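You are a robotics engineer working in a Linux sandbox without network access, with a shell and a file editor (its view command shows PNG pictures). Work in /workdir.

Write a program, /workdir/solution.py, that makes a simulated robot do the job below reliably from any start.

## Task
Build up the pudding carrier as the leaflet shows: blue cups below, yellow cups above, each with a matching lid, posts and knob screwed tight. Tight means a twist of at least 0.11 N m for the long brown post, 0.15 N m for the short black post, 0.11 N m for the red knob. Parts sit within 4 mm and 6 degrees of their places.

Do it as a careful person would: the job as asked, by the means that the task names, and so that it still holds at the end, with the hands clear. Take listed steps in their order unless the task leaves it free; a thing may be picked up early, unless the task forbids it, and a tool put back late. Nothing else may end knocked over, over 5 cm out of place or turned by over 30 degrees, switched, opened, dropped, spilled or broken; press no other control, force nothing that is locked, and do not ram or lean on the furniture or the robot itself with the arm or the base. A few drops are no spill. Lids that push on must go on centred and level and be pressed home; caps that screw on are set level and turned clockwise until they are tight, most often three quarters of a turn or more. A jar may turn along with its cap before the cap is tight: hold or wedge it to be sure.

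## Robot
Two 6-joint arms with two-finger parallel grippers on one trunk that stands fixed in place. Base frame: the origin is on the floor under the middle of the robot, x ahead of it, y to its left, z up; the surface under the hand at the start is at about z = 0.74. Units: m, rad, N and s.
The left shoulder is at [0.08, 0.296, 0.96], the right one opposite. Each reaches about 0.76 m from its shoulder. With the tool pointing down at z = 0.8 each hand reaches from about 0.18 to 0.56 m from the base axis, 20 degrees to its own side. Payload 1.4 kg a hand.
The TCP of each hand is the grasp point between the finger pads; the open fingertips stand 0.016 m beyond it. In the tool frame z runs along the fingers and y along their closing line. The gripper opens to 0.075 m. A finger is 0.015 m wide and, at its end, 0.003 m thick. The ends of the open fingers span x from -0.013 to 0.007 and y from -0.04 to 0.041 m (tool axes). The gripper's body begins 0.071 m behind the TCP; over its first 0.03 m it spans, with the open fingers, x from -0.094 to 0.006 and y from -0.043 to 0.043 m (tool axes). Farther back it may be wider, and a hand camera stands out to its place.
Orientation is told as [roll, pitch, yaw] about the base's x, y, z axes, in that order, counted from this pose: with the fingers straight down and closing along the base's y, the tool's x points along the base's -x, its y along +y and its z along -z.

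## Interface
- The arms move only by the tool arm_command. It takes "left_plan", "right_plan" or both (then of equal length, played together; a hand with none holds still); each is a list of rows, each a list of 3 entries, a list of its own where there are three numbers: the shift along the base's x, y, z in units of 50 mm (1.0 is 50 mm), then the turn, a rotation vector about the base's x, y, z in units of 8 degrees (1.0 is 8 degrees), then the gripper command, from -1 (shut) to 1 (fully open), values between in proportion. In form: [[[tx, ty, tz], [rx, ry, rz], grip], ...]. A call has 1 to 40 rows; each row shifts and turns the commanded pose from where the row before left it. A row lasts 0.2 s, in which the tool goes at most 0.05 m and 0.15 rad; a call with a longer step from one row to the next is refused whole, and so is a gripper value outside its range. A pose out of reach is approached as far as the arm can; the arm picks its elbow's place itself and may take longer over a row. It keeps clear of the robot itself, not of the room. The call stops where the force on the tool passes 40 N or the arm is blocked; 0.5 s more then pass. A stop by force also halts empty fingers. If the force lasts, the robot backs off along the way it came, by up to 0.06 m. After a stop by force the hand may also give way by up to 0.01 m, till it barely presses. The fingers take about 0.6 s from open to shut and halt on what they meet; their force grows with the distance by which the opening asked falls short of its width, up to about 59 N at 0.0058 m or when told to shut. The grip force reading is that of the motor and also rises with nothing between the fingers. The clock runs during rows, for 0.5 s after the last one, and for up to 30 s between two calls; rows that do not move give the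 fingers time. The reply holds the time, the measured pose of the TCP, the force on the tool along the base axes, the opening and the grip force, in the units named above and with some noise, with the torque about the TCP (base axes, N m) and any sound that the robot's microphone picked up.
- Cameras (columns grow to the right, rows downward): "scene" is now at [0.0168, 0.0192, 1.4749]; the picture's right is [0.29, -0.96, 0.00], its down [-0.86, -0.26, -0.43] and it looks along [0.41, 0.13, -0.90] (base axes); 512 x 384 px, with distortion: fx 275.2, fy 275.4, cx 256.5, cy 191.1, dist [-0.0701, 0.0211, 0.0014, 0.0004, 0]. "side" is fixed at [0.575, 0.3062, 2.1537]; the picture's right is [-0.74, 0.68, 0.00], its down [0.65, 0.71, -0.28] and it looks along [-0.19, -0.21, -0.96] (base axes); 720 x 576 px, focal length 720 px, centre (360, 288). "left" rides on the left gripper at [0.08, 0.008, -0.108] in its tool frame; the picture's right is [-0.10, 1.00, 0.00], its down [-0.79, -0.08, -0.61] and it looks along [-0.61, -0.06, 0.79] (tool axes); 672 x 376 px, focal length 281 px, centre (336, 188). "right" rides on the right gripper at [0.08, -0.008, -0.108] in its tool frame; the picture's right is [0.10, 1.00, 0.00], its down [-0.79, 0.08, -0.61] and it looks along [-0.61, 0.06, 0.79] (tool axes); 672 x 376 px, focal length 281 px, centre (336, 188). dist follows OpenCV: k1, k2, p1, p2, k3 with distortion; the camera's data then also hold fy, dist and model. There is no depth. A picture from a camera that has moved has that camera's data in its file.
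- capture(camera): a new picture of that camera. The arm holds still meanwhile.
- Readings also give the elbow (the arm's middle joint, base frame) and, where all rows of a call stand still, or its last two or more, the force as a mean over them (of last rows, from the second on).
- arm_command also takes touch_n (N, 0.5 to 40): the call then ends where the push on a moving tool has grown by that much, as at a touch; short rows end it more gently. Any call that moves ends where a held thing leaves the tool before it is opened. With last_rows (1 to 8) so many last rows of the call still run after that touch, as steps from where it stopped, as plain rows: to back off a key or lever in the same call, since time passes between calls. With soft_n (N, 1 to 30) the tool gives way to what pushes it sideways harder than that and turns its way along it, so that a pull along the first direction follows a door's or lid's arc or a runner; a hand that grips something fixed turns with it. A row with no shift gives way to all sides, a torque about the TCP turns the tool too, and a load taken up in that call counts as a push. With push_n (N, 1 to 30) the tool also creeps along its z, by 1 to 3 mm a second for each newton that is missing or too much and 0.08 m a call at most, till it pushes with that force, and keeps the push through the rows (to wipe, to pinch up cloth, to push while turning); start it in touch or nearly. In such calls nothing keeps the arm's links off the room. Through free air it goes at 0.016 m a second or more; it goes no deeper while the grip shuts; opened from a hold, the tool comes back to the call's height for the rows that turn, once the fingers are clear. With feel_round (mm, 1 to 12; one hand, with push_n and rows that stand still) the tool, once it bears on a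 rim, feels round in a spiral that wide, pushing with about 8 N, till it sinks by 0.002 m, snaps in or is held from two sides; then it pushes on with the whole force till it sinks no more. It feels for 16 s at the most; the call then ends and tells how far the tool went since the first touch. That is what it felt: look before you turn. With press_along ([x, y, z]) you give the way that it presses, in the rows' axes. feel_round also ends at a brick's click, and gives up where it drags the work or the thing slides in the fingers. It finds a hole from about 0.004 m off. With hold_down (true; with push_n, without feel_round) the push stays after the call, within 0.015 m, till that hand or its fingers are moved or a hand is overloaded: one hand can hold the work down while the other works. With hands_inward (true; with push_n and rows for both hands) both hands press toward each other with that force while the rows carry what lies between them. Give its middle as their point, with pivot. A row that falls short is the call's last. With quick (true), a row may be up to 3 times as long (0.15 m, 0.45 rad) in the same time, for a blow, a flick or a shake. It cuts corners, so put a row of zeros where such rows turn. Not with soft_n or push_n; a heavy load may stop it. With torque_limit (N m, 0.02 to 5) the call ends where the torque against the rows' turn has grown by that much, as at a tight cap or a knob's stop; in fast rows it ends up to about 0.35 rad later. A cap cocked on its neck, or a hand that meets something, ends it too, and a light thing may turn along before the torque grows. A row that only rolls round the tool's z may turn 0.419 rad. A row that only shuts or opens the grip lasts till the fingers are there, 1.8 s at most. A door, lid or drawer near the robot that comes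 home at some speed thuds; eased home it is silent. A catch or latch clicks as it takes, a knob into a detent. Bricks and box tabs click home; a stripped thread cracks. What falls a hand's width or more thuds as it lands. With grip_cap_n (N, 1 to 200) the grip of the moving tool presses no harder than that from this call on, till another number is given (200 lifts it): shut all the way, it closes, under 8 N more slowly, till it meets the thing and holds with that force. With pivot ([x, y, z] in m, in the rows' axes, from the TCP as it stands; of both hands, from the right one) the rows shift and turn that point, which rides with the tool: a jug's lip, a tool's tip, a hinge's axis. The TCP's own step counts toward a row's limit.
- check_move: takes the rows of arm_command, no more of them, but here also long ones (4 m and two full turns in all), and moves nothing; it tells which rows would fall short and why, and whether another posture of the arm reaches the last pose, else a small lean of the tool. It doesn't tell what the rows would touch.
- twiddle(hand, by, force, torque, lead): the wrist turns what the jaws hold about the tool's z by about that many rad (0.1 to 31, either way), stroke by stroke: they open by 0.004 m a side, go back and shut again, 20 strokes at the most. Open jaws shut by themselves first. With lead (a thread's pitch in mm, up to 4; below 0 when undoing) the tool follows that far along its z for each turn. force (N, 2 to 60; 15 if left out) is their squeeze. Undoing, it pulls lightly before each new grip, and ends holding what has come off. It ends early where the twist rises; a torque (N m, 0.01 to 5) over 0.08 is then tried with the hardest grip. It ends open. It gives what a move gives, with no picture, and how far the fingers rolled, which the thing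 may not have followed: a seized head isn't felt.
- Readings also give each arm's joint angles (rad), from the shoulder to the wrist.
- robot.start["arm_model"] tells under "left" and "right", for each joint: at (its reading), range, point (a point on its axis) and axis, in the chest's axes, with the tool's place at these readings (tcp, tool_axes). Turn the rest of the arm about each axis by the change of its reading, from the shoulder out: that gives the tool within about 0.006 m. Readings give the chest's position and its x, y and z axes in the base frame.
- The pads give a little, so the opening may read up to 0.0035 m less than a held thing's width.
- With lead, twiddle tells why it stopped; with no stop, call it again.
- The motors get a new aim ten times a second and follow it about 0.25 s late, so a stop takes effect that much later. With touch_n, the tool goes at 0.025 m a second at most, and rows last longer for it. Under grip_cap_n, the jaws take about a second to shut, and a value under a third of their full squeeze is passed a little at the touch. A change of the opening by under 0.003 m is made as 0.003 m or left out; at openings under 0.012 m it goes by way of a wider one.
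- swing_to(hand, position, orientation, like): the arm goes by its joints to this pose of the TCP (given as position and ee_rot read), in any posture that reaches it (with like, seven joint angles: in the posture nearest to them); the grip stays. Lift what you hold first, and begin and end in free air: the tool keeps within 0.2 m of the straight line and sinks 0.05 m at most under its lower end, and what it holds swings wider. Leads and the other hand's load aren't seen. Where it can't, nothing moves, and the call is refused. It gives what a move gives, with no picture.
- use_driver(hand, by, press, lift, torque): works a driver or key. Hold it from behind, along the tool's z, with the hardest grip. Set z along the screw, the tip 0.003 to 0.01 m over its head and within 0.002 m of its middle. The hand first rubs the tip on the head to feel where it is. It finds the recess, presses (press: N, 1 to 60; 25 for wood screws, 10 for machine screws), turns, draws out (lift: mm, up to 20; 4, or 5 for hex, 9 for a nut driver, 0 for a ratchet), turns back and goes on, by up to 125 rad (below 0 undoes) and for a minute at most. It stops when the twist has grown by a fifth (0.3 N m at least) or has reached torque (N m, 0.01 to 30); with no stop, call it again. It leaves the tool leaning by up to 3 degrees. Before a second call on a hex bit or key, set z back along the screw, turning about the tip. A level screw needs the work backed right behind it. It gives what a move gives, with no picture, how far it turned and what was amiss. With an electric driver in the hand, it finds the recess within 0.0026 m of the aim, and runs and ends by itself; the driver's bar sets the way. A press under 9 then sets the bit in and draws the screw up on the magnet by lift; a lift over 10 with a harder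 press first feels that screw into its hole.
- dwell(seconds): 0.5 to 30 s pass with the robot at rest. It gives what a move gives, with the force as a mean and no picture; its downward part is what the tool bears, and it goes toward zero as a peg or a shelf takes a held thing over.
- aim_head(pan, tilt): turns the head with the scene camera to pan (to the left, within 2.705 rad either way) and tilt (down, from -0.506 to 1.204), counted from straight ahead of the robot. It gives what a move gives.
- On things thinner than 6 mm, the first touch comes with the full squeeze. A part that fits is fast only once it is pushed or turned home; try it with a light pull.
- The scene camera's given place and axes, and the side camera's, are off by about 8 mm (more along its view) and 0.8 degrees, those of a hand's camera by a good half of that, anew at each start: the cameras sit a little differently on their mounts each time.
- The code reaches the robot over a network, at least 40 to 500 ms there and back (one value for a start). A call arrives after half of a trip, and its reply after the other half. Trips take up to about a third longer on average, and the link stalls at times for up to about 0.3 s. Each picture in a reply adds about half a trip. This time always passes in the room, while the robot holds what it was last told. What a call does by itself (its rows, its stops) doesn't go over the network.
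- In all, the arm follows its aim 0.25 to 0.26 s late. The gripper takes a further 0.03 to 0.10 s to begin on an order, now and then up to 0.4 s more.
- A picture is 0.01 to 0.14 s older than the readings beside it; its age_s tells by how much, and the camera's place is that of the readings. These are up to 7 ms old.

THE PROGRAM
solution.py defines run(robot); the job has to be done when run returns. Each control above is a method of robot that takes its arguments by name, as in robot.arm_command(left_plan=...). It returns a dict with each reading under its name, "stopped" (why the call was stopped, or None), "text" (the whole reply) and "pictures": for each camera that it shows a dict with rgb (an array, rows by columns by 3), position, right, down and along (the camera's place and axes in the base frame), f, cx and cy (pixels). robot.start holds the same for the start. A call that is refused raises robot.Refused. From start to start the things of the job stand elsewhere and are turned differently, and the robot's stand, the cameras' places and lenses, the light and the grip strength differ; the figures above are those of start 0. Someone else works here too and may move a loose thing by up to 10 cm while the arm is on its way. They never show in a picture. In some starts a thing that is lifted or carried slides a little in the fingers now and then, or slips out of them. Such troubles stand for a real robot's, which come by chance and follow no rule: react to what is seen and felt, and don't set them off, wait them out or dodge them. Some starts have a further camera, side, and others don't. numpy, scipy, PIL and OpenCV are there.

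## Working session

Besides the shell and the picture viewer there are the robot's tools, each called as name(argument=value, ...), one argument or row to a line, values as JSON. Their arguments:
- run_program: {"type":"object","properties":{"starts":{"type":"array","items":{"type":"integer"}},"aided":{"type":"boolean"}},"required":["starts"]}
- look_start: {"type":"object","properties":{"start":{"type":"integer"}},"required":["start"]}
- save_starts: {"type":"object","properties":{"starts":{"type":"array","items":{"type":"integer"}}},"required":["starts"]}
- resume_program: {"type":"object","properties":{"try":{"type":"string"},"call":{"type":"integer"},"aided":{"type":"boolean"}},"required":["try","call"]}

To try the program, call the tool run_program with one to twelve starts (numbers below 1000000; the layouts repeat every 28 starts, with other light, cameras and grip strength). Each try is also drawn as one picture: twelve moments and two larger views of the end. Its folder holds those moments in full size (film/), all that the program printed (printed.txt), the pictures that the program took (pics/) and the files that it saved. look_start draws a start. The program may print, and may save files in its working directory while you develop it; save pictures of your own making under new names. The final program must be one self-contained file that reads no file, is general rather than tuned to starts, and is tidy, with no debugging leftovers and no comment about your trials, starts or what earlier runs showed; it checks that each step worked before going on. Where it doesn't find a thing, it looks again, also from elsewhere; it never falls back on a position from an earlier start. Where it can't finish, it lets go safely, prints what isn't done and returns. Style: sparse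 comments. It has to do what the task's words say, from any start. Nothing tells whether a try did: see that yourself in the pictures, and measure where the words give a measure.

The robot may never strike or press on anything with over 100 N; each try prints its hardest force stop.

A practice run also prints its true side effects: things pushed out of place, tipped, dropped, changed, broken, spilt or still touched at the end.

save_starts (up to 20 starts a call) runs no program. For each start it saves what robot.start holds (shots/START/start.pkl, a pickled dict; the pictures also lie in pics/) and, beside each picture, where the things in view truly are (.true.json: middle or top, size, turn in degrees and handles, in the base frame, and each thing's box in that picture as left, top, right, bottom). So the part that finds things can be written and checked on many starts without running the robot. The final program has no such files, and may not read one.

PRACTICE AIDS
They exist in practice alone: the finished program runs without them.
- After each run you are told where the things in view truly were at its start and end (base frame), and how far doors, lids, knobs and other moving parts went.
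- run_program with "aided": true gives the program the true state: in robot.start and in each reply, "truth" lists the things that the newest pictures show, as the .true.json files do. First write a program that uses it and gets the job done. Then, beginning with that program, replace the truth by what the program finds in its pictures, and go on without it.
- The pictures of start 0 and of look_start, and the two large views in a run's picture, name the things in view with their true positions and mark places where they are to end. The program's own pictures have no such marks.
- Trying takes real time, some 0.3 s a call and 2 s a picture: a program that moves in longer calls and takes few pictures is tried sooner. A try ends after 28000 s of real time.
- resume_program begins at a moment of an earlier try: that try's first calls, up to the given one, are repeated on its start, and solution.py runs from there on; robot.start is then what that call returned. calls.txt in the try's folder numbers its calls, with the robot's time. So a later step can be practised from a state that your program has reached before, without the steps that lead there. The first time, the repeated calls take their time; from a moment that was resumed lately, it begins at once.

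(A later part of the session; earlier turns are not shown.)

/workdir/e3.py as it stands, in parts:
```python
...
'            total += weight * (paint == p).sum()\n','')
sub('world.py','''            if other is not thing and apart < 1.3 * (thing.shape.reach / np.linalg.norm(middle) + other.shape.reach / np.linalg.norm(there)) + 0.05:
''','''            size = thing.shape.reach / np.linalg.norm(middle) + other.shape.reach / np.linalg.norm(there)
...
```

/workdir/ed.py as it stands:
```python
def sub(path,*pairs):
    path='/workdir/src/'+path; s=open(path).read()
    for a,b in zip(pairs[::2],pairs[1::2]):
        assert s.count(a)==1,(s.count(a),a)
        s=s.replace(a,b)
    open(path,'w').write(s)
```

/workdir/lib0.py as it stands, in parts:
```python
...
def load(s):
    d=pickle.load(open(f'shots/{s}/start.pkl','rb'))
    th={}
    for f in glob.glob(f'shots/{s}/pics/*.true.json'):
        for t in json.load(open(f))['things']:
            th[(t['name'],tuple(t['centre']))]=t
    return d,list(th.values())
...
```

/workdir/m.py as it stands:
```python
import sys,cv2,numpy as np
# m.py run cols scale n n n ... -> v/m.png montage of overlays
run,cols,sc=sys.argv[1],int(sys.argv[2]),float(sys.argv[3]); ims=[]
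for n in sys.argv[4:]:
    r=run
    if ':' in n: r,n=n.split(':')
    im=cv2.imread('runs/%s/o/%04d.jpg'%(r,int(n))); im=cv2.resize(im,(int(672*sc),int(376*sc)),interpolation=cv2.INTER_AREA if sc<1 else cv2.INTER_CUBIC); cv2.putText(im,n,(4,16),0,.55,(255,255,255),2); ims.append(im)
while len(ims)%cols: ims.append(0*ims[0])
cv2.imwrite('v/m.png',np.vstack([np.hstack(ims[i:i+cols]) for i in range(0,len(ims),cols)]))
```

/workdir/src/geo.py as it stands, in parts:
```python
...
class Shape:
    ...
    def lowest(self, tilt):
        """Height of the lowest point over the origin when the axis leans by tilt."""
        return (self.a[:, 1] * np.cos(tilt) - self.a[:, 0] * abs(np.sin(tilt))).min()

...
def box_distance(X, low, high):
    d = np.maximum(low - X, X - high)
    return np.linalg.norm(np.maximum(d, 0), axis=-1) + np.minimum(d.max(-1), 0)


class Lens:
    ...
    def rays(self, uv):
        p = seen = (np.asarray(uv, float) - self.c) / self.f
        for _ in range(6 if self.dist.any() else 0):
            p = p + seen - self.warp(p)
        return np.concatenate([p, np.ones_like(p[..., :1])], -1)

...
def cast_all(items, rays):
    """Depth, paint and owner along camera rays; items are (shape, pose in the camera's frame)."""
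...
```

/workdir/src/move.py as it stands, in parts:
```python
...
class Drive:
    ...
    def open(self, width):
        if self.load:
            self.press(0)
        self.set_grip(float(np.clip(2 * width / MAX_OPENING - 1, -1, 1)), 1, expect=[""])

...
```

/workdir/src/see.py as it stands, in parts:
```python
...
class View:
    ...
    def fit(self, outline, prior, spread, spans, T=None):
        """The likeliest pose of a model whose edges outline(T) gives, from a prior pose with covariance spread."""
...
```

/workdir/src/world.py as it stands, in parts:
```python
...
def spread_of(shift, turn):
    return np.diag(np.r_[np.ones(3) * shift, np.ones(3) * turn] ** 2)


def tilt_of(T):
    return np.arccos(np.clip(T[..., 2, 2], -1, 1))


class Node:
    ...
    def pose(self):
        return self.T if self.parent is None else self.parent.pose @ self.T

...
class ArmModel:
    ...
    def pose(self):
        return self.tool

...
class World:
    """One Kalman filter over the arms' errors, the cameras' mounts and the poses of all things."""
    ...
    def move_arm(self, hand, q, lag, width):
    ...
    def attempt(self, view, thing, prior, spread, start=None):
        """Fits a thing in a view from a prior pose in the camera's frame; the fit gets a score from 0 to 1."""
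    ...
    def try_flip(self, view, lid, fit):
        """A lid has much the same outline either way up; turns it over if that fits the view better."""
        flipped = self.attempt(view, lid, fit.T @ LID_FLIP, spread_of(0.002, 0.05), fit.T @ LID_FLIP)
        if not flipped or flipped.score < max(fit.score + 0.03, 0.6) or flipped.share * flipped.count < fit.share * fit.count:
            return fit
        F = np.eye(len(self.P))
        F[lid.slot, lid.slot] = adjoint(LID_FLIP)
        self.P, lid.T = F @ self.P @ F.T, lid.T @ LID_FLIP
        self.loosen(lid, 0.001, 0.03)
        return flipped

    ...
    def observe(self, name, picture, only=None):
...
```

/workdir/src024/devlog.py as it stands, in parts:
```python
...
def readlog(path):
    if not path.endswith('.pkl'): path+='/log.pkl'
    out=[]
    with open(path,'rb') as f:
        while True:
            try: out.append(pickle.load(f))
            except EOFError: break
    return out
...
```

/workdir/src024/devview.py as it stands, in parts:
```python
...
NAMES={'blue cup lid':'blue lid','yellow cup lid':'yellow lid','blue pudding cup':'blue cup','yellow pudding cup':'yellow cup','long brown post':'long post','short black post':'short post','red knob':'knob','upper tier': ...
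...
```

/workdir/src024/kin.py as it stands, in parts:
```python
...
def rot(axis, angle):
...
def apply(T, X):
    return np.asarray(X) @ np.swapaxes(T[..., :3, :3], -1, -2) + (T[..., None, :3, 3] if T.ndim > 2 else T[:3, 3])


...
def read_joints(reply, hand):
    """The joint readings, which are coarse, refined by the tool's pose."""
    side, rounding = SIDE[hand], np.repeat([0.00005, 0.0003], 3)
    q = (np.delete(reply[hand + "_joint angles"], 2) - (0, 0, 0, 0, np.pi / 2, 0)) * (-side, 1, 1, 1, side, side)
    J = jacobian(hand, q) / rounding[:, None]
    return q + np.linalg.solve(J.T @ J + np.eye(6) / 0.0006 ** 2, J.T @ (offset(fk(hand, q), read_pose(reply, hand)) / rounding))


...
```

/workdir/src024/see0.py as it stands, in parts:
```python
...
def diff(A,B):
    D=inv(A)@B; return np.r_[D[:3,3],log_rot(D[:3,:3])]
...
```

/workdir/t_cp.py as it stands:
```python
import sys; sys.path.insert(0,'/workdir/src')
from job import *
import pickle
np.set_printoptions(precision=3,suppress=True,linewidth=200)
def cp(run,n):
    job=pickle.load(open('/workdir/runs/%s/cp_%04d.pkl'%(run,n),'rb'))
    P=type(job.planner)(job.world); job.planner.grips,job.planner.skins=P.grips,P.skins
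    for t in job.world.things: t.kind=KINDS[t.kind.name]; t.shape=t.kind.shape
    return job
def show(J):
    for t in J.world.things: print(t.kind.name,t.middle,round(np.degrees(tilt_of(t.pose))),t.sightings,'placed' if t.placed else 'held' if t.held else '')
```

```bash
cd /workdir && cat src/see.py
```

```text
from body import *


def soft(x):
    return 1 / (1 + np.exp(-np.clip(x, -30, 30)))


def paint_planes(rgb):
    """How well each pixel matches each paint, from 0 to 1."""
    log = np.log(cv2.GaussianBlur(rgb, (0, 0), 0.5) + 8)
    a, b, light = log[..., 0] - log[..., 1], log[..., 1] - log[..., 2], log.max(2)
    blue = soft(-(a + b + 0.1) / 0.07)
    grey, lit = soft((0.4 - a - b) / 0.07) * (1 - blue), soft((light - 4.15) / 0.1)
    yellowish, reddish = soft((0.3 + 0.25 * b - a) / 0.04), soft((0.42 * a - b) / 0.04)
    return {BLUE: blue, YELLOW: soft((b - 0.72) / 0.07) * yellowish, RED: soft((a - 0.55) / 0.06) * reddish,
            BROWN: soft((a - 0.55) / 0.04) * (1 - reddish) * (1 - yellowish),
            WHITE: soft((0.45 - a - b) / 0.05) * (1 - blue) * soft((light - 4.5) / 0.1),
            PUDDING: soft((0.75 - a - b) / 0.07) * (1 - blue) * lit,
            BLACK: grey * (1 - lit), STEEL: grey * lit, DARK: (5.6 - light) * 0.8}


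class Edges:
    """Points X on a model's edges, with their pixels, normals, weights and the paints on either side.
    A search adds where each was found, how well the paints match there and how far to trust it."""

    def __init__(self, X, uv, normal, depth, weight, paints):
        self.X, self.uv, self.normal, self.depth, self.weight, self.paints = X, uv, normal, depth, weight, paints
        self.found = self.match = self.trust = None


class Fit:
    """A pose in the camera's frame with the information H and the pull g that the edges give about it."""

    def __init__(self, T, H, g, edges, miss):
        self.T, self.H, self.g, self.edges, self.miss = T, H, g, edges, miss
        hits = np.minimum(2 * edges.match, 1) * np.exp(-0.5 * (miss / 0.9) ** 2)
        self.count = edges.weight.sum()
        self.share = hits @ edges.weight / self.count
        self.likeness = self.score = self.size = self.rank = 0.0


class View:
    """A picture, with the means to fit models to it."""

    def __init__(self, picture, lens, camera):
        self.lens, self.camera, self.rgb = lens, camera, picture["rgb"].astype(np.float32)
        self.planes = paint_planes(self.rgb)
        self.cover = np.full(self.rgb.shape[:2], 9, np.float32)
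        self.doubtful, self.depth, self.spots, self.expected = [], None, None, None

    def add_cover(self, blocks, grow):
        """Notes the depth of the robot's own parts, given as (block, pose in the camera's frame), grown by some pixels."""
        depth = np.full(self.cover[::2, ::2].shape, 9, np.float32)
        for block, T in blocks:
            X = apply(T, block.points)
            if X[:, 2].max() > 0.02:
                window = tuple(slice(s.start // 2, (s.stop + 1) // 2) for s in self.lens.window(X))
                rays = self.lens.grid[::2, ::2][window]
                if rays.size:
                    depth[window] = np.minimum(depth[window], block.cast(inv(T)[:3, 3], rays @ T[:3, :3].astype(np.float32)))
        depth = depth.repeat(2, 0).repeat(2, 1)[:self.cover.shape[0], :self.cover.shape[1]]
        self.cover = np.minimum(self.cover, cv2.erode(depth, cv2.getStructuringElement(cv2.MORPH_ELLIPSE, (2 * grow + 1,) * 2)))

    def free(self, uv, depth):
        return (sample(self.cover, uv, cv2.INTER_NEAREST) > depth) & self.lens.inside(uv, 1)

    def project(self, T, X, tangents):
        C = apply(T, X)
        uv = self.lens.pixels(C)
        run = self.lens.pixels(C + 1e-4 * tangents @ T[:3, :3].T) - uv
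        weight = np.minimum(1, np.linalg.norm(run, axis=1) * C[:, 2] / (1e-4 * self.lens.f[0]))
        return uv, unit(run)[:, ::-1] * [1, -1], C[:, 2], weight

    def edges(self, shape, T, others=()):
        step = 3 * max(apply(T, shape.middle)[2], 0.08) / self.lens.f[0]
        rows = shape.contours(inv(T)[:3, 3], step)
        seen = self.project(T, rows[:, :3], rows[:, 3:])
        keep = (seen[2] > 0.03) & self.lens.inside(seen[0]) & self.free(seen[0], seen[2])
        rows, (uv, normal, depth, weight) = rows[keep], (a[keep] for a in seen)
        rays = self.lens.rays(np.r_[uv - 0.6 * normal, uv + 0.6 * normal])
        hit, paints, owner = (a.reshape(2, -1) for a in cast_all([(shape, T), *others], rays))
        plain = paints[0] == paints[1]
        keep = (hit.min(0) > depth - 0.004) & ((owner == 0) & (hit < depth + 0.008)).any(0)
        keep &= ~plain | (paints[0] != NOTHING) & (hit.max(0) > hit.min(0) + 0.005)
        weight = weight * np.where(plain | np.isin(paints, (NOTHING, STEEL, WHITE)).all(0), 0.4, 1)
        return Edges(rows[keep, :3], uv[keep], normal[keep], depth[keep], weight[keep], paints[:, keep])

    def finger_edges(self, width, T):
        X, tangents, inward = finger_outline(width)
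        uv, normal, depth, weight = self.project(T, X, tangents)
        normal *= -np.sign(((self.lens.pixels(apply(T, X + 1e-4 * inward)) - uv) * normal).sum(1))[:, None]
        return Edges(X, uv, normal, 0 * depth, weight, np.outer([DARK, NOTHING], np.ones(len(X), int)))

    def search(self, edges, span):
        """Finds for each point the edge in the picture that has the right paints, within span pixels."""
        steps = np.arange(-span - 3, span + 3.1, 0.5)
        points = edges.uv[:, None] + steps[:, None] * edges.normal[:, None]
        level, plain = np.zeros(points.shape[:2], np.float32), edges.paints[0] == edges.paints[1]
        for paint in set(np.unique(edges.paints)) - {NOTHING} | {DARK}:
            sign = (edges.paints[0] == paint).astype(np.float32) - (edges.paints[1] == paint) + 2.5 * (plain & (paint == DARK))
            if sign.any():
                level[sign != 0] += sign[sign != 0, None] * sample(self.planes[paint], points[sign != 0])
        fall = cv2.filter2D(level, -1, np.array([[1, 1, 1, 0, -1, -1, -1]], np.float32) / 3) * self.free(points, edges.depth[:, None])
        fall[plain] = np.abs(fall[plain])
        best = ((fall + 0.05) * np.exp(-0.5 * (steps / (span + 0.5)) ** 2) * (np.abs(steps) <= span)).argmax(1)
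        shift, fine = steps[best], np.arange(-2.5, 2.6, 0.5)
        for _ in range(2):
            strip = sample(self.rgb, edges.uv[:, None] + (shift[:, None] + fine)[..., None] * edges.normal[:, None])
            contrast = strip[:, 8] - strip[:, 2]
            slope = np.maximum(np.einsum("nsc,nc->ns", strip[:, 2:] - strip[:, :-2], unit(contrast)), 0)
            slope = slope ** 2 * np.exp(-0.5 * (fine[1:-1] / 1.3) ** 2)
            shift = shift + slope @ fine[1:-1] / (slope.sum(1) + 1e-6)
        edges.found = edges.uv + shift[:, None] * edges.normal
        edges.match = np.clip((fall[np.arange(len(best)), best] - 0.1) / 0.3, 0, 1)
        edges.trust = np.maximum(edges.match, 0.3 * (span <= 2)) * np.clip(np.linalg.norm(contrast, axis=1) / 20, 0, 1)

    def misses(self, edges, T):
        C = apply(T, edges.X)
        g = edges.normal * self.lens.f / C[:, 2:]
        g = np.c_[g, -(g * C[:, :2]).sum(1) / C[:, 2]] @ T[:3, :3]
        return ((edges.found - self.lens.pixels(C)) * edges.normal).sum(1), np.c_[g, np.cross(edges.X, g)]

    def fit(self, outline, prior, spread, spans, T=None):
        """The likeliest pose of a model whose edges outline(T) gives, from a prior pose with covariance spread."""
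        T = prior if T is None else T
        for span in spans:
            edges = outline(T)
            if edges.weight.sum() < 6:
                return None
            self.search(edges, span)
            for last in (False, False, True):
                miss, J = self.misses(edges, T)
                w = edges.trust * edges.weight / ((1 + (miss / (0.3 * span + 0.2)) ** 2) * (0.5 + span / 6)) ** 2
                H, g = J.T @ (w[:, None] * J), J.T @ (w * miss)
                if not last:
                    T = nudged(prior, spread @ np.linalg.solve(np.eye(6) + H @ spread, g + H @ between(prior, T)))
        return Fit(T, H, g, edges, miss)

    def render(self, shape, T, others=(), margin=0, stride=1):
        """The window round a thing, the paints that show of it there, and where nothing else is expected."""
        window = tuple(slice(s.start, s.stop, stride) for s in self.lens.window(apply(T, shape.hull), margin))
        rays = self.lens.grid[window]
        depth, paint, owner = (a.reshape(rays.shape[:2]) for a in cast_all([(shape, T), *others], rays.reshape(-1, 3)))
        own = (owner == 0) & (depth < self.cover[window])
        return window, paint * own, (owner < 0) & (self.cover[window] > 8)

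    def likeness(self, kind, T, others):
        """The share of a thing's pixels that have its paints, less the same paint spilling round it."""
        pixels = self.lens.f[0] * kind.shape.radius / max(apply(T, kind.shape.middle)[2], 0.05)
        window, paint, empty = self.render(kind.shape, T, others, 8, int(pixels / 14) + 1)
        if (paint > 0).sum() < 12:
            return 0.0
        paints = [p for p in np.unique(paint) if p not in (NOTHING, STEEL)] or [kind.paint]
        weights = np.array([min((paint == p).sum(), 30) + 1 for p in paints])
        shares = [self.planes[p][window][paint == p].sum() / max((paint == p).sum(), 1) for p in paints]
        match = np.exp(np.log(np.add(shares, 0.01)) @ weights / weights.sum())
        near, far = (cv2.dilate((paint > 0).astype(np.uint8), np.ones((k, k))) > 0 for k in (3, 9))
        band = far & ~near & empty
        spill, paper = (self.planes[p][window][band].sum() / (band.sum() + 10) for p in (kind.paint, WHITE))
        return match - 0.7 * spill - 3 * max(paper - 0.55, 0)

    def slide(self, shape, T, span, planes=None):
        """Shifts a thing in the picture by up to span pixels to where its paints fit best; gives pose and score."""
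        middle = apply(T, shape.middle)
        stride = int(self.lens.f[0] * shape.reach / max(middle[2], 0.05) / 18) + 1
        uv = self.lens.pixels(apply(T, shape.hull))
        low, high = np.maximum(uv.min(0) - 2 * stride, -span), np.minimum(uv.max(0) + 2 * stride, self.lens.size + span)
        if (high < low + 3 * stride).any():
            return T, 0.0
        n = int(np.ceil(span / stride))
        grid = np.stack(np.meshgrid(*(np.arange(a - n * stride, b + n * stride, stride) for a, b in zip(low, high))), -1)
        inner = grid[n:-n, n:-n]
        paint = cast_all([(shape, T)], self.lens.rays(inner.reshape(-1, 2)))[1].reshape(inner.shape[:2])
        free, score = self.free(grid, middle[2]), np.zeros((2 * n + 1,) * 2)
        for p in set(np.unique(paint)) - {NOTHING, STEEL}:
            weight = 0.3 if p in (WHITE, PUDDING) else 1
            seen = (sample((planes or self.planes)[p], grid) - 0.4) * free
            score += weight * cv2.matchTemplate(seen, cv2.GaussianBlur((paint == p).astype(np.float32), (0, 0), 0.8), cv2.TM_CCORR)
        y, x = np.unravel_index(score.argmax(), score.shape)
        target = self.lens.rays(self.lens.pixels(middle) + stride * np.array([x - n, y - n]))
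        return pose(exp_rot(np.cross(unit(middle), unit(target)))) @ T, score.max() * (stride * middle[2] / self.lens.f[0]) ** 2
```

```bash
cd /workdir && cat > t_flip.py <<'E'
# gather both readings of each leaning lid in logged pictures
from t_cp import *
from dev import *
import glob,world as Wm
out=[]
def region(W,view,lid,A,B):
    others=W.others(view,lid,A)
    window=view.lens.window(np.r_[apply(A,lid.shape.hull),apply(B,lid.shape.hull)],2); rays=view.lens.grid[window]
    m=[]
    for T in (A,B):
        depth,paint,owner=(a.reshape(rays.shape[:2]) for a in cast_all([(lid.shape,T),*others],rays.reshape(-1,3)))
        m.append(((paint==lid.kind.paint)&(depth<view.cover[window])).astype(np.uint8))
    k=np.ones((3,3)); p=view.planes[lid.kind.paint][window]-0.5
    a=(m[0]>0)&(cv2.dilate(m[1],k)==0); b=(m[1]>0)&(cv2.dilate(m[0],k)==0)
    return p[a].sum()-p[b].sum(),a.sum()+b.sum()
def sunk(W,view,lid,T):
    X=apply(view.camera.pose@T,lid.shape.hull)
    return np.minimum(X[:,2]-TABLE,box_distance(X,*W.board)).min()
for run in sys.argv[2:]:
    L=[r for r in readlog('runs/'+run) if not r[0].startswith('note')]
    cps=sorted(int(p[-8:-4]) for p in glob.glob('runs/%s/cp_*.pkl'%run))
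    for a,b in zip(cps,cps[1:]):
        J=cp(run,a); W=J.world
        if not any(t.loose and 'lid' in t.kind.name and tilt_of(t.pose)>0.17 for t in W.things): continue
        for n in range(a+1,min(b,a+45)):
            name,kw,rep=L[n]
            if name!='capture':
                for h in SIDE: W.move_arm(h,read_joints(rep,h),W.arms[h].lag*0,rep[h+'_grip_width'])
                continue
            cam=kw['camera']
            if cam not in SIDE: continue
            def hook(view,lid,fit):
                tr=[t for t in rep.get('truth',[]) if NAMES.get(t['name'])==lid.kind.name and np.linalg.norm(np.array(t['centre'])-lid.middle)<0.02]
                fl=W.attempt(view,lid,fit.T@LID_FLIP,spread_of(0.002,0.05),fit.T@LID_FLIP)
                if tr and fl and fit.score>.5:
                    up,dn=(fit,fl) if tilt_of(lid.pose)<1.57 else (fl,fit)
                    out.append(dict(run=run,n=n,name=lid.kind.name,true=tr[0]['tilt'],now=np.degrees(tilt_of(lid.pose)),size=fit.size,up=(up.score,up.share,up.count,up.likeness),dn=(dn.score,dn.share,dn.count,dn.likeness),reg=region(W,view,lid,up.T,dn.T),sunk=(sunk(W,view,lid,up.T),sunk(W,view,lid,dn.T))))
                return fit
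            W.try_flip=hook
            W.observe(cam,pic(rep['pictures'][cam]),[t for t in W.things if t.in_carrier or 'lid' in t.kind.name])
    print(run,len(out),flush=True)
pickle.dump(out,open(sys.argv[1],'wb'))
E
(timeout 560 python t_flip.py v/flipA.pkl $(cd runs; ls -d 027_*) > v/fa.txt 2>&1 &) ; timeout 560 python t_flip.py v/flipB.pkl $(cd runs; ls -d 024_* 023_*) 2>&1 | tail -20; sleep 5; tail -15 v/fa.txt
```

```text
023_start10 4
023_start2 31
024_start11 48
024_start12 48
024_start13 48
024_start15 61
024_start16 75
024_start17 84
024_start3 85
024_start4 109
024_start6 109
024_start7 109
024_start8 126
024_start9 142
027_start104 0
027_start106 30
027_start107 30
027_start108 52
027_start112 54
027_start113 54
027_start114 73
027_start115 73
027_start116 105
027_start117 105
027_start118 105
027_start119 105
```

```bash
cd /workdir && python - <<'E'
import pickle,numpy as np
D=pickle.load(open('v/flipA.pkl','rb'))+pickle.load(open('v/flipB.pkl','rb'))
print(len(D),sum(d['true']>90 for d in D))
def row(d): return '%s %d %s true %.0f now %.0f size %.0f up %.2f %.2f %.0f dn %.2f %.2f %.0f reg %.0f/%d sunk %.1f %.1f'%(d['run'],d['n'],d['name'][:1],d['true'],d['now'],d['size'],*d['up'][:3],*d['dn'][:3],*d['reg'],*(np.array(d['sunk'])*1000))
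for d in D:
    if d['true']>90: print(row(d))
print()
for d in sorted(D,key=lambda d:d['up'][0]-d['dn'][0])[:45]:
    if d['true']<90: print(row(d))
E
```

```text
247 0

024_start11 353 y true 31 now 33 size 19 up 0.74 0.66 32 dn 0.95 0.93 25 reg -14/75 sunk -5.6 -15.1
024_start8 423 y true 30 now 31 size 17 up 0.59 0.48 26 dn 0.73 0.67 20 reg 13/43 sunk -2.1 -13.9
024_start8 425 y true 30 now 31 size 17 up 0.64 0.55 26 dn 0.78 0.73 20 reg 10/35 sunk -2.2 -13.4
024_start8 454 y true 30 now 31 size 14 up 0.57 0.42 43 dn 0.65 0.58 43 reg 28/205 sunk -2.1 -15.2
027_start108 274 b true 30 now 33 size 24 up 0.77 0.70 61 dn 0.85 0.82 58 reg 10/98 sunk -3.5 -13.8
027_start116 345 b true 30 now 32 size 30 up 0.80 0.71 59 dn 0.88 0.82 57 reg 0/0 sunk -3.7 -15.1
027_start106 135 y true 32 now 149 size 15 up 0.56 0.55 30 dn 0.62 0.69 22 reg 28/152 sunk -5.8 -16.8
024_start8 451 y true 30 now 31 size 14 up 0.57 0.43 42 dn 0.63 0.56 43 reg 24/203 sunk -2.2 -15.5
027_start106 159 y true 31 now 149 size 16 up 0.55 0.55 31 dn 0.61 0.68 22 reg 28/154 sunk -4.8 -16.4
024_start8 461 y true 30 now 31 size 14 up 0.59 0.45 43 dn 0.65 0.58 43 reg 39/189 sunk -2.3 -14.4
024_start8 578 y true 30 now 31 size 40 up 0.87 0.85 91 dn 0.92 0.92 79 reg 0/0 sunk -2.9 -11.7
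023_start2 77 y true 35 now 34 size 17 up 0.69 0.62 22 dn 0.74 0.75 12 reg 11/63 sunk -9.1 -18.4
027_start106 143 y true 31 now 150 size 16 up 0.56 0.57 31 dn 0.61 0.70 22 reg 31/163 sunk -4.5 -16.7
027_start116 343 b true 30 now 32 size 39 up 0.73 0.62 74 dn 0.77 0.70 67 reg 42/162 sunk -4.2 -13.9
027_start116 273 b true 37 now 41 size 37 up 0.91 0.86 97 dn 0.95 0.93 83 reg 0/0 sunk -5.6 -15.2
023_start10 538 y true 33 now 33 size 38 up 0.92 0.88 56 dn 0.96 0.94 48 reg 0/0 sunk -3.2 -13.0
024_start11 445 y true 31 now 31 size 47 up 0.95 0.93 87 dn 0.98 0.98 72 reg 0/0 sunk -3.9 -14.1
027_start106 151 y true 31 now 150 size 15 up 0.57 0.58 32 dn 0.60 0.69 23 reg 26/160 sunk -4.3 -16.1
024_start15 485 y true 34 now 34 size 38 up 0.94 0.91 90 dn 0.97 0.96 77 reg 0/0 sunk -4.8 -14.0
027_start116 373 b true 30 now 150 size 42 up 0.95 0.92 106 dn 0.96 0.94 92 reg 0/0 sunk -3.9 -13.9
027_start116 375 b true 30 now 150 size 35 up 0.90 0.87 88 dn 0.91 0.88 76 reg 0/0 sunk -5.7 -14.9
024_start11 443 y true 31 now 31 size 40 up 0.98 0.97 95 dn 0.99 0.98 81 reg 0/0 sunk -3.2 -13.3
027_start106 314 y true 30 now 150 size 50 up 0.91 0.91 72 dn 0.92 0.93 63 reg 0/0 sunk -3.4 -13.9
027_start106 312 y true 30 now 149 size 42 up 0.90 0.95 56 dn 0.91 0.96 49 reg 0/0 sunk -4.0 -14.3
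024_start4 67 b true 33 now 33 size 15 up 0.66 0.52 33 dn 0.67 0.56 32 reg 31/117 sunk -3.7 -13.3
024_start3 446 b true 0 now 22 size 31 up 0.85 0.87 55 dn 0.85 0.88 51 reg 0/0 sunk -4.3 -15.7
024_start8 580 y true 30 now 31 size 48 up 0.89 0.88 98 dn 0.90 0.89 88 reg 0/0 sunk -2.4 -11.5
023_start2 573 y true 31 now 30 size 37 up 0.91 0.87 80 dn 0.91 0.88 77 reg 0/0 sunk -7.7 -18.7
027_start116 379 b true 30 now 150 size 43 up 0.92 0.88 102 dn 0.92 0.89 91 reg 0/0 sunk -3.2 -13.6
027_start116 377 b true 30 now 150 size 44 up 0.93 0.90 105 dn 0.93 0.90 88 reg 0/0 sunk -3.3 -13.6
024_start4 295 b true 30 now 29 size 47 up 0.72 0.64 90 dn 0.73 0.63 77 reg -75/307 sunk -3.2 -13.4
027_start114 511 y true 31 now 29 size 40 up 0.91 0.87 87 dn 0.92 0.87 83 reg 0/0 sunk -6.0 -16.4
027_start114 378 y true 31 now 29 size 15 up 0.61 0.48 36 dn 0.61 0.51 31 reg 25/119 sunk -6.4 -15.7
024_start15 487 y true 34 now 34 size 44 up 0.83 0.82 82 dn 0.82 0.82 70 reg 0/0 sunk -4.6 -14.1
024_start17 275 b true 0 now 11 size 40 up 0.88 0.85 91 dn 0.87 0.83 85 reg 0/0 sunk -1.6 -14.1
023_start2 355 b true 30 now 151 size 43 up 0.84 0.89 110 dn 0.83 0.87 94 reg 0/0 sunk -4.0 -14.2
023_start10 454 y true 34 now 33 size 22 up 0.71 0.67 16 dn 0.70 0.67 15 reg 4/8 sunk -3.0 -13.4
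027_start108 365 b true 30 now 31 size 39 up 0.95 0.94 86 dn 0.94 0.91 82 reg 0/0 sunk -3.4 -13.8
027_start106 515 y true 32 now 34 size 43 up 0.89 0.84 83 dn 0.88 0.83 78 reg 61/134 sunk -0.8 -11.3
024_start4 52 b true 33 now 32 size 14 up 0.62 0.60 26 dn 0.61 0.61 21 reg 17/49 sunk -5.4 -17.3
024_start9 480 y true 31 now 32 size 29 up 0.82 0.76 69 dn 0.80 0.73 65 reg 20/86 sunk -3.3 -13.2
027_start116 381 b true 30 now 150 size 43 up 0.94 0.91 102 dn 0.92 0.88 92 reg 0/0 sunk -3.1 -13.6
023_start10 463 y true 34 now 33 size 14 up 0.66 0.58 30 dn 0.64 0.55 26 reg 13/100 sunk -6.4 -16.8
027_start116 383 b true 30 now 150 size 43 up 0.94 0.91 99 dn 0.92 0.88 90 reg 0/0 sunk -3.4 -13.7
027_start106 443 y true 29 now 28 size 13 up 0.51 0.51 24 dn 0.49 0.49 15 reg 1/43 sunk -6.1 -17.4
```

```bash
cd /workdir && python - <<'E'
from ed import sub
sub('world.py','''        """A lid has much the same outline either way up; turns it over if that fits the view better."""
        flipped = self.attempt(view, lid, fit.T @ LID_FLIP, spread_of(0.002, 0.05), fit.T @ LID_FLIP)
        if not flipped or flipped.score < max(fit.score + 0.03, 0.6) or flipped.share * flipped.count < fit.share * fit.count:
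            return fit
''','''        """A lid has much the same outline either way up; turns it over if that fits the view better or gets it out of the wood."""
        flipped = self.attempt(view, lid, fit.T @ LID_FLIP, spread_of(0.002, 0.05), fit.T @ LID_FLIP)
        if not flipped or flipped.score < max(fit.score - 0.1, 0.6):
            return fit
        X = apply(view.camera.pose @ np.array([fit.T, flipped.T]), lid.shape.hull)
        raised = np.diff(np.minimum(X[..., 2] - TABLE, box_distance(X, *self.board)).min(1).clip(max=0))[0]
        better = flipped.score > fit.score + 0.03 and flipped.share * flipped.count > fit.share * fit.count
        if raised < (-0.004 if better else 0.006):
            return fit
''')
E
grep -n "def box_distance" -A8 src/*.py | head -14; grep -n "def apply" -A5 src/kin.py; grep -n "SETBACK" -B12 -A3 runs/027_start107/dev.txt | cut -c1-230
```

```text
src/geo.py:149:def box_distance(X, low, high):
src/geo.py-150-    d = np.maximum(low - X, X - high)
src/geo.py-151-    return np.linalg.norm(np.maximum(d, 0), axis=-1) + np.minimum(d.max(-1), 0)
src/geo.py-152-
src/geo.py-153-
src/geo.py-154-class Lens:
src/geo.py-155-    def __init__(self, picture):
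src/geo.py-156-        self.f = np.array([picture["f"], picture.get("fy", picture["f"])])
src/geo.py-157-        self.c = np.array([picture["cx"], picture["cy"]]) - 0.5
57:def apply(T, X):
58-    return np.asarray(X) @ np.swapaxes(T[..., :3, :3], -1, -2) + (T[..., None, :3, 3] if T.ndim > 2 else T[:3, 3])
59-
60-
61-def shifted(T, d):
62-    T = T.copy()
1-34|64 checkpoint 
2-34|64 stage short post [0.543 0.067 0.764]
3-34|64 take short post left [0.543 0.067 0.764] cost 6.15 tilt 84.51 tool 44.52 [0.309 0.149 0.754]
4-41|100   closed 20.80 left [-0.254  0.919 -0.506]
5-43|101   in hand True 0.79 [ -33.     0.4   49.5 2946.8   -0.  1064. ] [ 0.8  1.3  1.3 18.8 10.8  4.1]
6-45|110   in hand True 0.80 [ -33.3    0.6   49.4 2945.5   -0.2 1065.9] [ 0.6  1.1  1.2 16.2  8.   4.1]
7-47|111   in hand True 0.81 [ -33.4    0.8   49.5 2943.7   -0.5 1067.4] [ 0.5  1.   1.1 14.4  6.7  4.1]
8-48|113   down [ 0.876 -0.446 -0.481]
9-52|116 take long post right [0.205 0.186 0.752] cost 9.55 tilt 89.87 tool 15.74 [ 0.279 -0.113  0.768]
10-61|141   closed 23.20 left [-0.063  0.295  1.155]
11:64|144 SETBACK the grip missed the long post
12-64|144 take long post left [0.206 0.187 0.752] cost 8.85 tilt 89.86 tool 48.87 [0.369 0.209 0.754]
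13-72|171   closed 16.70 left [1.377 0.083 0.945]
14-74|172   in hand True 0.77 [ -16.     0.    27.7 2837.8  306.4 1116.6] [ 0.7  0.8  0.9 11.4  9.4  4.6]
--
241-721|1222   over [0.019 0.386 0.184] [ 1.3  1.2  1.5 52.6 54.2 33.1] turn [ -0.4  -0.3 -45. ]
242-722|1224   slid [ 3.3  1.5 11. ] turn [  1.1  -1.1 -45.1]
243-723|1224   own True [  -8.8    0.8   24.6 2842.6  334.2  970.7] [ 1.3  1.2  1.6 54.4 56.2  5.4]
244-724|1224   in hand False 0.81 [  -8.8    0.8   24.6 2842.6  334.2  970.7] [ 1.3  1.2  1.6 54.4 56.2  5.4]
245-724|1224   on stud 11.30 [ 3.2  2.  10.9] 0.00 [ 1.4  1.3  1.7 54.4 56.3 33.3]
246-726|1225   own True [  -8.8    0.9   24.6 2841.1  332.7  968. ] [ 1.2  1.1  1.5 53.1 55.2  5.4]
247-727|1225   in hand False 0.82 [  -8.8    0.9   24.6 2841.2  332.6  968. ] [ 1.2  1.1  1.5 53.1 55.2  5.4]
248-733|1231   over [-0.071  0.708 -1.457] [ 1.4  1.3  1.6 53.1 55.3 33.3] turn [ -0.    0.3 -45.3]
249-734|1232   slid [ 5.6  1.7 10.1] turn [  1.   -1.8 -45. ]
250-735|1232   own True [  -8.7    1.    24.7 2840.6  331.3  963.9] [ 1.3  1.2  1.6 55.  57.2  5.4]
251-736|1232   in hand False 0.81 [  -8.7    1.    24.7 2840.6  331.3  963.9] [ 1.3  1.2  1.6 55.  57.2  5.4]
252-736|1232   on stud 11.02 [ 5.7  1.4 10.1] 0.00 [ 1.4  1.3  1.7 55.  57.3 33.5]
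253:736|1232 SETBACK the knob doesn't go over its stud
254-741|1241   own True [  -8.8    1.1   24.8 2839.4  328.9  957. ] [ 1.2  1.1  1.4 53.  55.5  5.4]
255-742|1241   in hand False 0.77 [  -8.8    1.1   24.8 2839.4  328.9  957.1] [ 1.2  1.1  1.4 53.  55.5  5.4]
256-744|1242   own True [  -8.8    1.2   24.9 2839.5  328.2  954. ] [ 1.2  1.1  1.3 52.2 54.9  5.4]
```

```bash
cd /workdir && sed -n 205,290p runs/027_start107/dev.txt | cut -c1-200
```

```text
671|1172 checkpoint 
671|1172 take knob right [ 0.294 -0.465  0.754] cost 1.16 tilt 53.41 tool 14.35 [0.42  0.    0.923]
680|1186   closed 35.70 left [-0.14   1.591 -0.796]
682|1187   in hand True 0.76 [  -8.9    0.2   24.4 2854.1  354.  1018.3] [ 1.3  1.2  1.3 55.  55.4  5.4]
685|1199   own True [  -8.9    0.3   24.4 2852.   351.1 1012.3] [ 1.2  1.1  1.3 53.3 53.3  5.4]
686|1199   in hand False 0.79 [  -8.9    0.3   24.4 2852.1  351.1 1012.5] [ 1.2  1.1  1.3 53.3 53.3  5.4]
688|1201   own True [  -8.9    0.4   24.4 2849.6  348.  1007.4] [ 1.2  1.1  1.2 51.8 51.6  5.4]
689|1201   in hand False 0.79 [  -8.8    0.4   24.4 2849.6  348.  1007.5] [ 1.2  1.1  1.2 51.8 51.6  5.4]
689|1201   over [ 0.416  0.399 -1.19 ] [ 1.2  1.2  1.3 51.7 51.7 32.4] turn [ -0.4   0.2 -45.3]
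690|1203   slid [ 3.   1.3 12.6] turn [  1.   -2.  -44.8]
691|1203   own True [  -8.9    0.4   24.4 2851.2  347.5 1001.2] [ 1.2  1.2  1.5 53.3 53.2  5.4]
692|1203   in hand False 0.82 [  -8.9    0.4   24.4 2851.2  347.5 1001.3] [ 1.2  1.2  1.5 53.3 53.2  5.4]
692|1203   on stud 12.46 [ 2.7  1.7 12.3] -0.00 [ 1.3  1.2  1.5 53.3 53.3 32.6]
694|1204   own True [  -8.9    0.5   24.4 2850.   345.6  997.3] [ 1.2  1.1  1.4 51.8 51.9  5.4]
695|1204   in hand False 0.80 [  -8.9    0.5   24.4 2850.   345.6  997.4] [ 1.2  1.1  1.4 51.8 51.9  5.4]
698|1207   over [-0.14   0.726  0.562] [ 1.3  1.2  1.4 51.7 52.  32.6] turn [ -0.1   0.2 -45.3]
699|1209   slid [ 4.8  0.6 11.3] turn [  0.4  -1.9 -44.9]
700|1209   own True [  -8.8    0.5   24.4 2848.3  343.6  993.5] [ 1.2  1.2  1.5 53.1 53.7  5.4]
701|1209   in hand False 0.83 [  -8.8    0.5   24.4 2848.4  343.6  993.6] [ 1.2  1.2  1.5 53.1 53.7  5.4]
701|1209   on stud 11.86 [ 4.7  1.  11.2] -0.00 [ 1.3  1.2  1.6 53.1 53.7 32.7]
703|1210   own True [  -8.9    0.6   24.5 2846.   341.2  990.5] [ 1.2  1.1  1.4 51.8 52.4  5.4]
704|1210   in hand False 0.78 [  -8.9    0.6   24.4 2846.   341.2  990.6] [ 1.2  1.1  1.4 51.8 52.4  5.4]
707|1214   over [ 0.317 -0.794 -0.046] [ 1.3  1.2  1.5 51.8 52.5 32.7] turn [ -0.9  -0.  -44.7]
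708|1215   slid [ 2.8  2.1 11.2] turn [  1.1  -1.1 -45.2]
709|1215   own True [  -8.9    0.6   24.5 2846.   340.1  986.3] [ 1.2  1.2  1.6 53.5 54.3  5.4]
710|1215   in hand False 0.82 [  -8.9    0.6   24.5 2846.   340.1  986.4] [ 1.2  1.2  1.6 53.5 54.3  5.4]
710|1215   on stud 11.49 [ 3.   1.7 11.2] 0.00 [ 1.3  1.3  1.6 53.5 54.4 32.9]
712|1216   own True [  -8.9    0.7   24.5 2844.4  338.2  982.9] [ 1.2  1.1  1.5 52.2 53.2  5.4]
713|1216   in hand False 0.78 [  -8.9    0.7   24.5 2844.4  338.2  982.9] [ 1.2  1.1  1.5 52.2 53.2  5.4]
715|1219   over [ 0.689 -0.007 -1.535] [ 1.3  1.2  1.5 52.1 53.3 32.9] turn [ -0.4   0.6 -45. ]
716|1220   slid [ 6.   1.2 10.6] turn [  0.8  -2.  -45.1]
717|1220   own True [  -8.8    0.8   24.5 2843.7  336.7  978.5] [ 1.2  1.2  1.6 53.9 55.2  5.4]
718|1220   in hand False 0.82 [  -8.8    0.8   24.5 2843.8  336.7  978.5] [ 1.2  1.2  1.6 53.9 55.2  5.4]
718|1220   on stud 11.31 [ 5.9  1.3 10.4] 0.00 [ 1.4  1.3  1.7 53.9 55.3 33.1]
720|1222   own True [  -8.8    0.8   24.6 2843.7  336.   975.1] [ 1.2  1.1  1.5 52.6 54.1  5.4]
721|1222   in hand False 0.80 [  -8.8    0.8   24.6 2843.7  335.9  975.1] [ 1.2  1.1  1.5 52.6 54.1  5.4]
721|1222   over [0.019 0.386 0.184] [ 1.3  1.2  1.5 52.6 54.2 33.1] turn [ -0.4  -0.3 -45. ]
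722|1224   slid [ 3.3  1.5 11. ] turn [  1.1  -1.1 -45.1]
723|1224   own True [  -8.8    0.8   24.6 2842.6  334.2  970.7] [ 1.3  1.2  1.6 54.4 56.2  5.4]
724|1224   in hand False 0.81 [  -8.8    0.8   24.6 2842.6  334.2  970.7] [ 1.3  1.2  1.6 54.4 56.2  5.4]
724|1224   on stud 11.30 [ 3.2  2.  10.9] 0.00 [ 1.4  1.3  1.7 54.4 56.3 33.3]
726|1225   own True [  -8.8    0.9   24.6 2841.1  332.7  968. ] [ 1.2  1.1  1.5 53.1 55.2  5.4]
727|1225   in hand False 0.82 [  -8.8    0.9   24.6 2841.2  332.6  968. ] [ 1.2  1.1  1.5 53.1 55.2  5.4]
733|1231   over [-0.071  0.708 -1.457] [ 1.4  1.3  1.6 53.1 55.3 33.3] turn [ -0.    0.3 -45.3]
734|1232   slid [ 5.6  1.7 10.1] turn [  1.   -1.8 -45. ]
735|1232   own True [  -8.7    1.    24.7 2840.6  331.3  963.9] [ 1.3  1.2  1.6 55.  57.2  5.4]
736|1232   in hand False 0.81 [  -8.7    1.    24.7 2840.6  331.3  963.9] [ 1.3  1.2  1.6 55.  57.2  5.4]
736|1232   on stud 11.02 [ 5.7  1.4 10.1] 0.00 [ 1.4  1.3  1.7 55.  57.3 33.5]
736|1232 SETBACK the knob doesn't go over its stud
741|1241   own True [  -8.8    1.1   24.8 2839.4  328.9  957. ] [ 1.2  1.1  1.4 53.  55.5  5.4]
742|1241   in hand False 0.77 [  -8.8    1.1   24.8 2839.4  328.9  957.1] [ 1.2  1.1  1.4 53.  55.5  5.4]
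744|1242   own True [  -8.8    1.2   24.9 2839.5  328.2  954. ] [ 1.2  1.1  1.3 52.2 54.9  5.4]
745|1242   in hand False 0.76 [  -8.8    1.2   24.9 2839.5  328.2  954.1] [ 1.2  1.1  1.3 52.2 54.9  5.4]
746|1244   down [ 0.142 -0.048  1.404]
756|1261 inspect [('long post', 0, 124, [0.2, -0.9, 0.1, 0.0]), ('blue cup', 0, 127, [0.1, -0.6, 0.1, 0.0]), ('blue cup', 1, 134, [0.9, -0.5, 0.2, 0.0]), ('blue cup', 0, 140, [0.9, -0.6, 0.1, 0.0]), (
756|1261 checkpoint 
756|1261 take knob right [ 0.273 -0.096  0.767] cost 0.27 tilt 0.03 tool 19.98 [0.42  0.    0.923]
762|1271   closed 35.00 left [-0.889  0.075  0.117]
764|1272   in hand False 0.72 [    4.4     0.1    20.1 -2745.2 -1140.8   476.2] [ 1.5  1.5  1.3 40.5 40.5  6.2]
767|1281   own True [    3.8    -0.     20.5 -2753.5 -1146.2   472.5] [ 0.8  0.9  0.8 25.2 24.8  6.2]
768|1281   in hand False 0.79 [    3.8    -0.     20.5 -2753.5 -1146.1   472.5] [ 0.8  0.9  0.8 25.2 24.8  6.2]
770|1283   own True [    3.5     0.     20.9 -2754.7 -1146.2   467.7] [ 0.8  0.8  0.8 20.1 19.4  6.2]
771|1283   in hand False 0.81 [    3.5     0.     20.9 -2754.7 -1146.1   467.7] [ 0.8  0.8  0.8 20.1 19.4  6.2]
777|1288   over [ 0.988  0.502 -0.062] [ 0.8  0.9  0.8 20.1 19.4  5.3] turn [  0.    0.7 174.8]
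778|1289   slid [-0.3  0.2  4.5] turn [ -0.5  -0.2 175.2]
779|1289   own True [    3.1     0.1    21.5 -2758.5 -1149.    469.4] [ 0.9  1.   0.9 22.4 21.3  6.2]
780|1289   in hand False 0.79 [    3.5     0.1    20.9 -2758.9 -1149.4   470. ] [ 0.6  0.7  0.6 22.3 20.6  6.2]
780|1289   on stud 4.83 [-0.3  0.   4.9] -0.00 [ 0.6  0.7  0.6 22.3 20.6  6.5]
784|1294   set knob True 0.85 [1.1 3.5 0.5 0. ] [0.9 0.7 3.5]
784|1294 checkpoint 
784|1294 screw knob left 140.00 30.00
795|1320   stroke 0.07 140.0  140 None Tz 0.06 F 15 [51, 31, -55, -68] z 173.6 base [-0.8  0. ] -0.1 tier 0.6
801|1338   stroke 0.07 140.1  280 None Tz 0.05 F 17 [51, 31, -55, 151] z 173.3 base [-0.9 -0. ] -0.1 tier 0.5
807|1355   stroke 0.07 140.3  420 None Tz 0.03 F 17 [51, 31, -55, 11] z 173.0 base [-0.9 -0.2] -0.1 tier 0.5
813|1372   stroke 0.07 140.2  561 None Tz 0.07 F 17 [51, 31, -55, -130] z 172.5 base [-0.8 -0.1] -0.1 tier 0.6
819|1388   stroke 0.07 139.9  701 None Tz 0.06 F 16 [51, 31, -55, 90] z 172.2 base [-0.7 -0.1] -0.2 tier 0.5
825|1405   stroke 0.07 140.0  840 None Tz 0.07 F 17 [51, 31, -55, -50] z 171.8 base [-0.6 -0.2] -0.1 tier 0.6
831|1416   stroke 0.07  11.8  852 trip Tz -0.01 F 17 [51, 31, -55, -62] z 171.5 base [-0.2  0.5] 0.0 tier 0.7
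838|1431   stroke 0.07 140.0  992 None Tz 0.09 F 13 [51, 31, -55, 159] z 171.2 base [-0.6  0.3] 0.0 tier 0.7
844|1450   stroke 0.07 139.9 1132 None Tz 0.03 F 16 [51, 31, -55, 19] z 171.0 base [-0.9 -0.2] -0.1 tier 0.5
850|1460   stroke 0.07   3.9 1136 trip Tz -0.05 F 16 [51, 31, -55, 14] z 170.7 base [0.1 0.8] 0.1 tier 0.7
857|1476   stroke 0.07 140.2 1276 None Tz 0.05 F 17 [51, 31, -55, -126] z 170.5 base [-0.9 -0.1] -0.1 tier 0.5
863|1492   stroke 0.07 139.9 1416 None Tz 0.07 F 14 [51, 31, -56, 95] z 170.1 base [-0.7 -0.3] -0.1 tier 0.5
869|1509   stroke 0.07 139.7 1556 None Tz 0.08 F 16 [51, 31, -56, -45] z 169.8 base [-0.7 -0.1] -0.0 tier 0.5
875|1527   stroke 0.07 140.0 1696 None Tz 0.07 F 15 [51, 31, -56, 174] z 169.2 base [-0.7 -0.2] -0.1 tier 0.5
881|1545   stroke 0.07 140.2 1836 None Tz 0.08 F 15 [51, 31, -56, 34] z 168.7 base [-0.7 -0.2] -0.2 tier 0.4
```

```bash
cd /workdir && python m.py 027_start107 2 1 682 686 689 692 771 780
```

```text
(no output)
```

View /workdir/v/m.png

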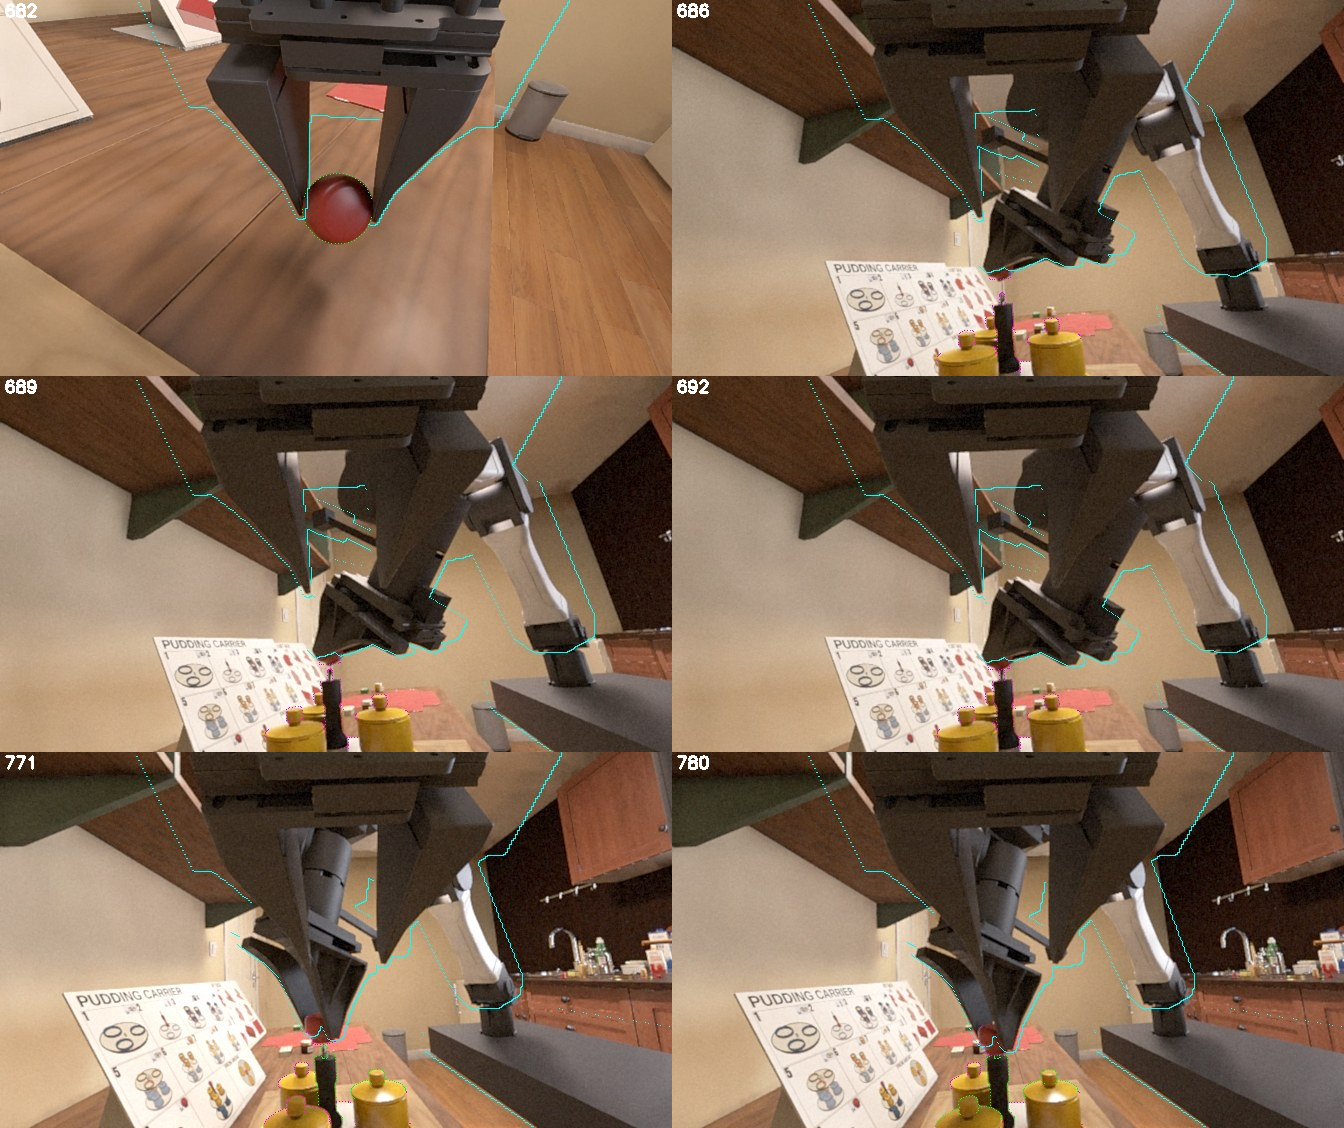

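```bash
cd /workdir && python - <<'E'
import pickle,numpy as np
D=pickle.load(open('v/flipA.pkl','rb'))+pickle.load(open('v/flipB.pkl','rb'))
def flips(a,b,sa,sb,new):
    better=b[0]>a[0]+.03 and b[1]*b[2]>a[1]*a[2]
    if not new: return better and b[0]>.6
    if b[0]<max(a[0]-.1,.6): return False
    return min(sb,0)-min(sa,0)>=(-.004 if better else .006)
for new in (0,1):
    print('wrong flips',sum(flips(d['up'],d['dn'],*d['sunk'],new) for d in D),'flips back',sum(flips(d['dn'],d['up'],*d['sunk'][::-1],new) for d in D),'of',len(D))
for d in D:
    if not flips(d['dn'],d['up'],*d['sunk'][::-1],1) and d['size']>20: print(d['run'],d['n'],d['true'],np.round(d['up'],2),np.round(d['dn'],2),np.round(d['sunk'],3))
E
python - <<'E'
import sys; sys.path.insert(0,'/workdir/src')
from job import *
# a lid lying upside down on the board: how much would turning the model over raise it?
k=KINDS['blue lid']; W=World(); W.home=np.array([.45,0,BOARD])
for lean in (140,145,150,155,160,180):
    a=lean*DEGREE; T=pose(rot(1,a),(.4,.2,BOARD-k.shape.lowest(a)))
    X=apply(np.array([T,T@LID_FLIP]),k.shape.hull); d=np.minimum(X[...,2]-TABLE,box_distance(X,*W.board)).min(1); print(lean,d.round(4),np.diff(d.clip(max=0)))
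E
grep -n "hull" src/geo.py; grep -l "lid.*tilt.*1[0-9][0-9]" runs/*/dev.txt | head
```

```text
wrong flips 9 flips back 174 of 247
wrong flips 0 flips back 213 of 247
027_start106 45 32 [ 0.55  0.59 29.99  0.48] [ 0.33  0.29 26.68  0.4 ] [-0.003 -0.013]
027_start106 479 32 [ 0.6   0.64 15.44  0.51] [ 0.23  0.17 23.49  0.32] [-0.004 -0.013]
027_start112 39 40 [ 0.52  0.46 64.15  0.63] [ 0.28  0.19 90.11  0.45] [-0.006 -0.017]
027_start116 252 30 [ 0.6   0.54 10.98  0.71] [ 0.41  0.45 11.41  0.33] [-0.005 -0.017]
023_start2 308 32 [ 0.6   0.54 15.63  0.71] [ 0.26  0.11 14.81  0.55] [-0.009 -0.019]
024_start8 73 32 [ 0.55  0.4  18.6   0.82] [ 0.49  0.45 19.17  0.57] [-0.002 -0.012]
024_start9 218 31 [ 0.53  0.46 48.65  0.67] [ 0.3   0.25 25.73  0.41] [-0.005 -0.016]
024_start9 220 31 [ 0.58  0.56 45.45  0.62] [ 0.26  0.21 24.59  0.35] [-0.004 -0.016]
140 [-0.0135 -0.0045] [0.00903932]
145 [-0.012  -0.0024] [0.00966599]
150 [-0.0105 -0.0003] [0.0102191]
155 [-0.0089  0.0018] [0.00887498]
160 [-0.0072  0.0039] [0.00718242]
180 [0.     0.0118] [0.]
35:        self.hull = box((-self.radius, self.radius), (-self.radius, self.radius), (0, self.height))
117:    """The convex hull of some points."""
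runs/019_start0/dev.txt
runs/019_start12/dev.txt
runs/019_start20/dev.txt
runs/019_start9/dev.txt
runs/022_start0/dev.txt
runs/022_start14/dev.txt
runs/022_start22/dev.txt
runs/023_start2/dev.txt
runs/024_start12/dev.txt
runs/024_start3/dev.txt
```

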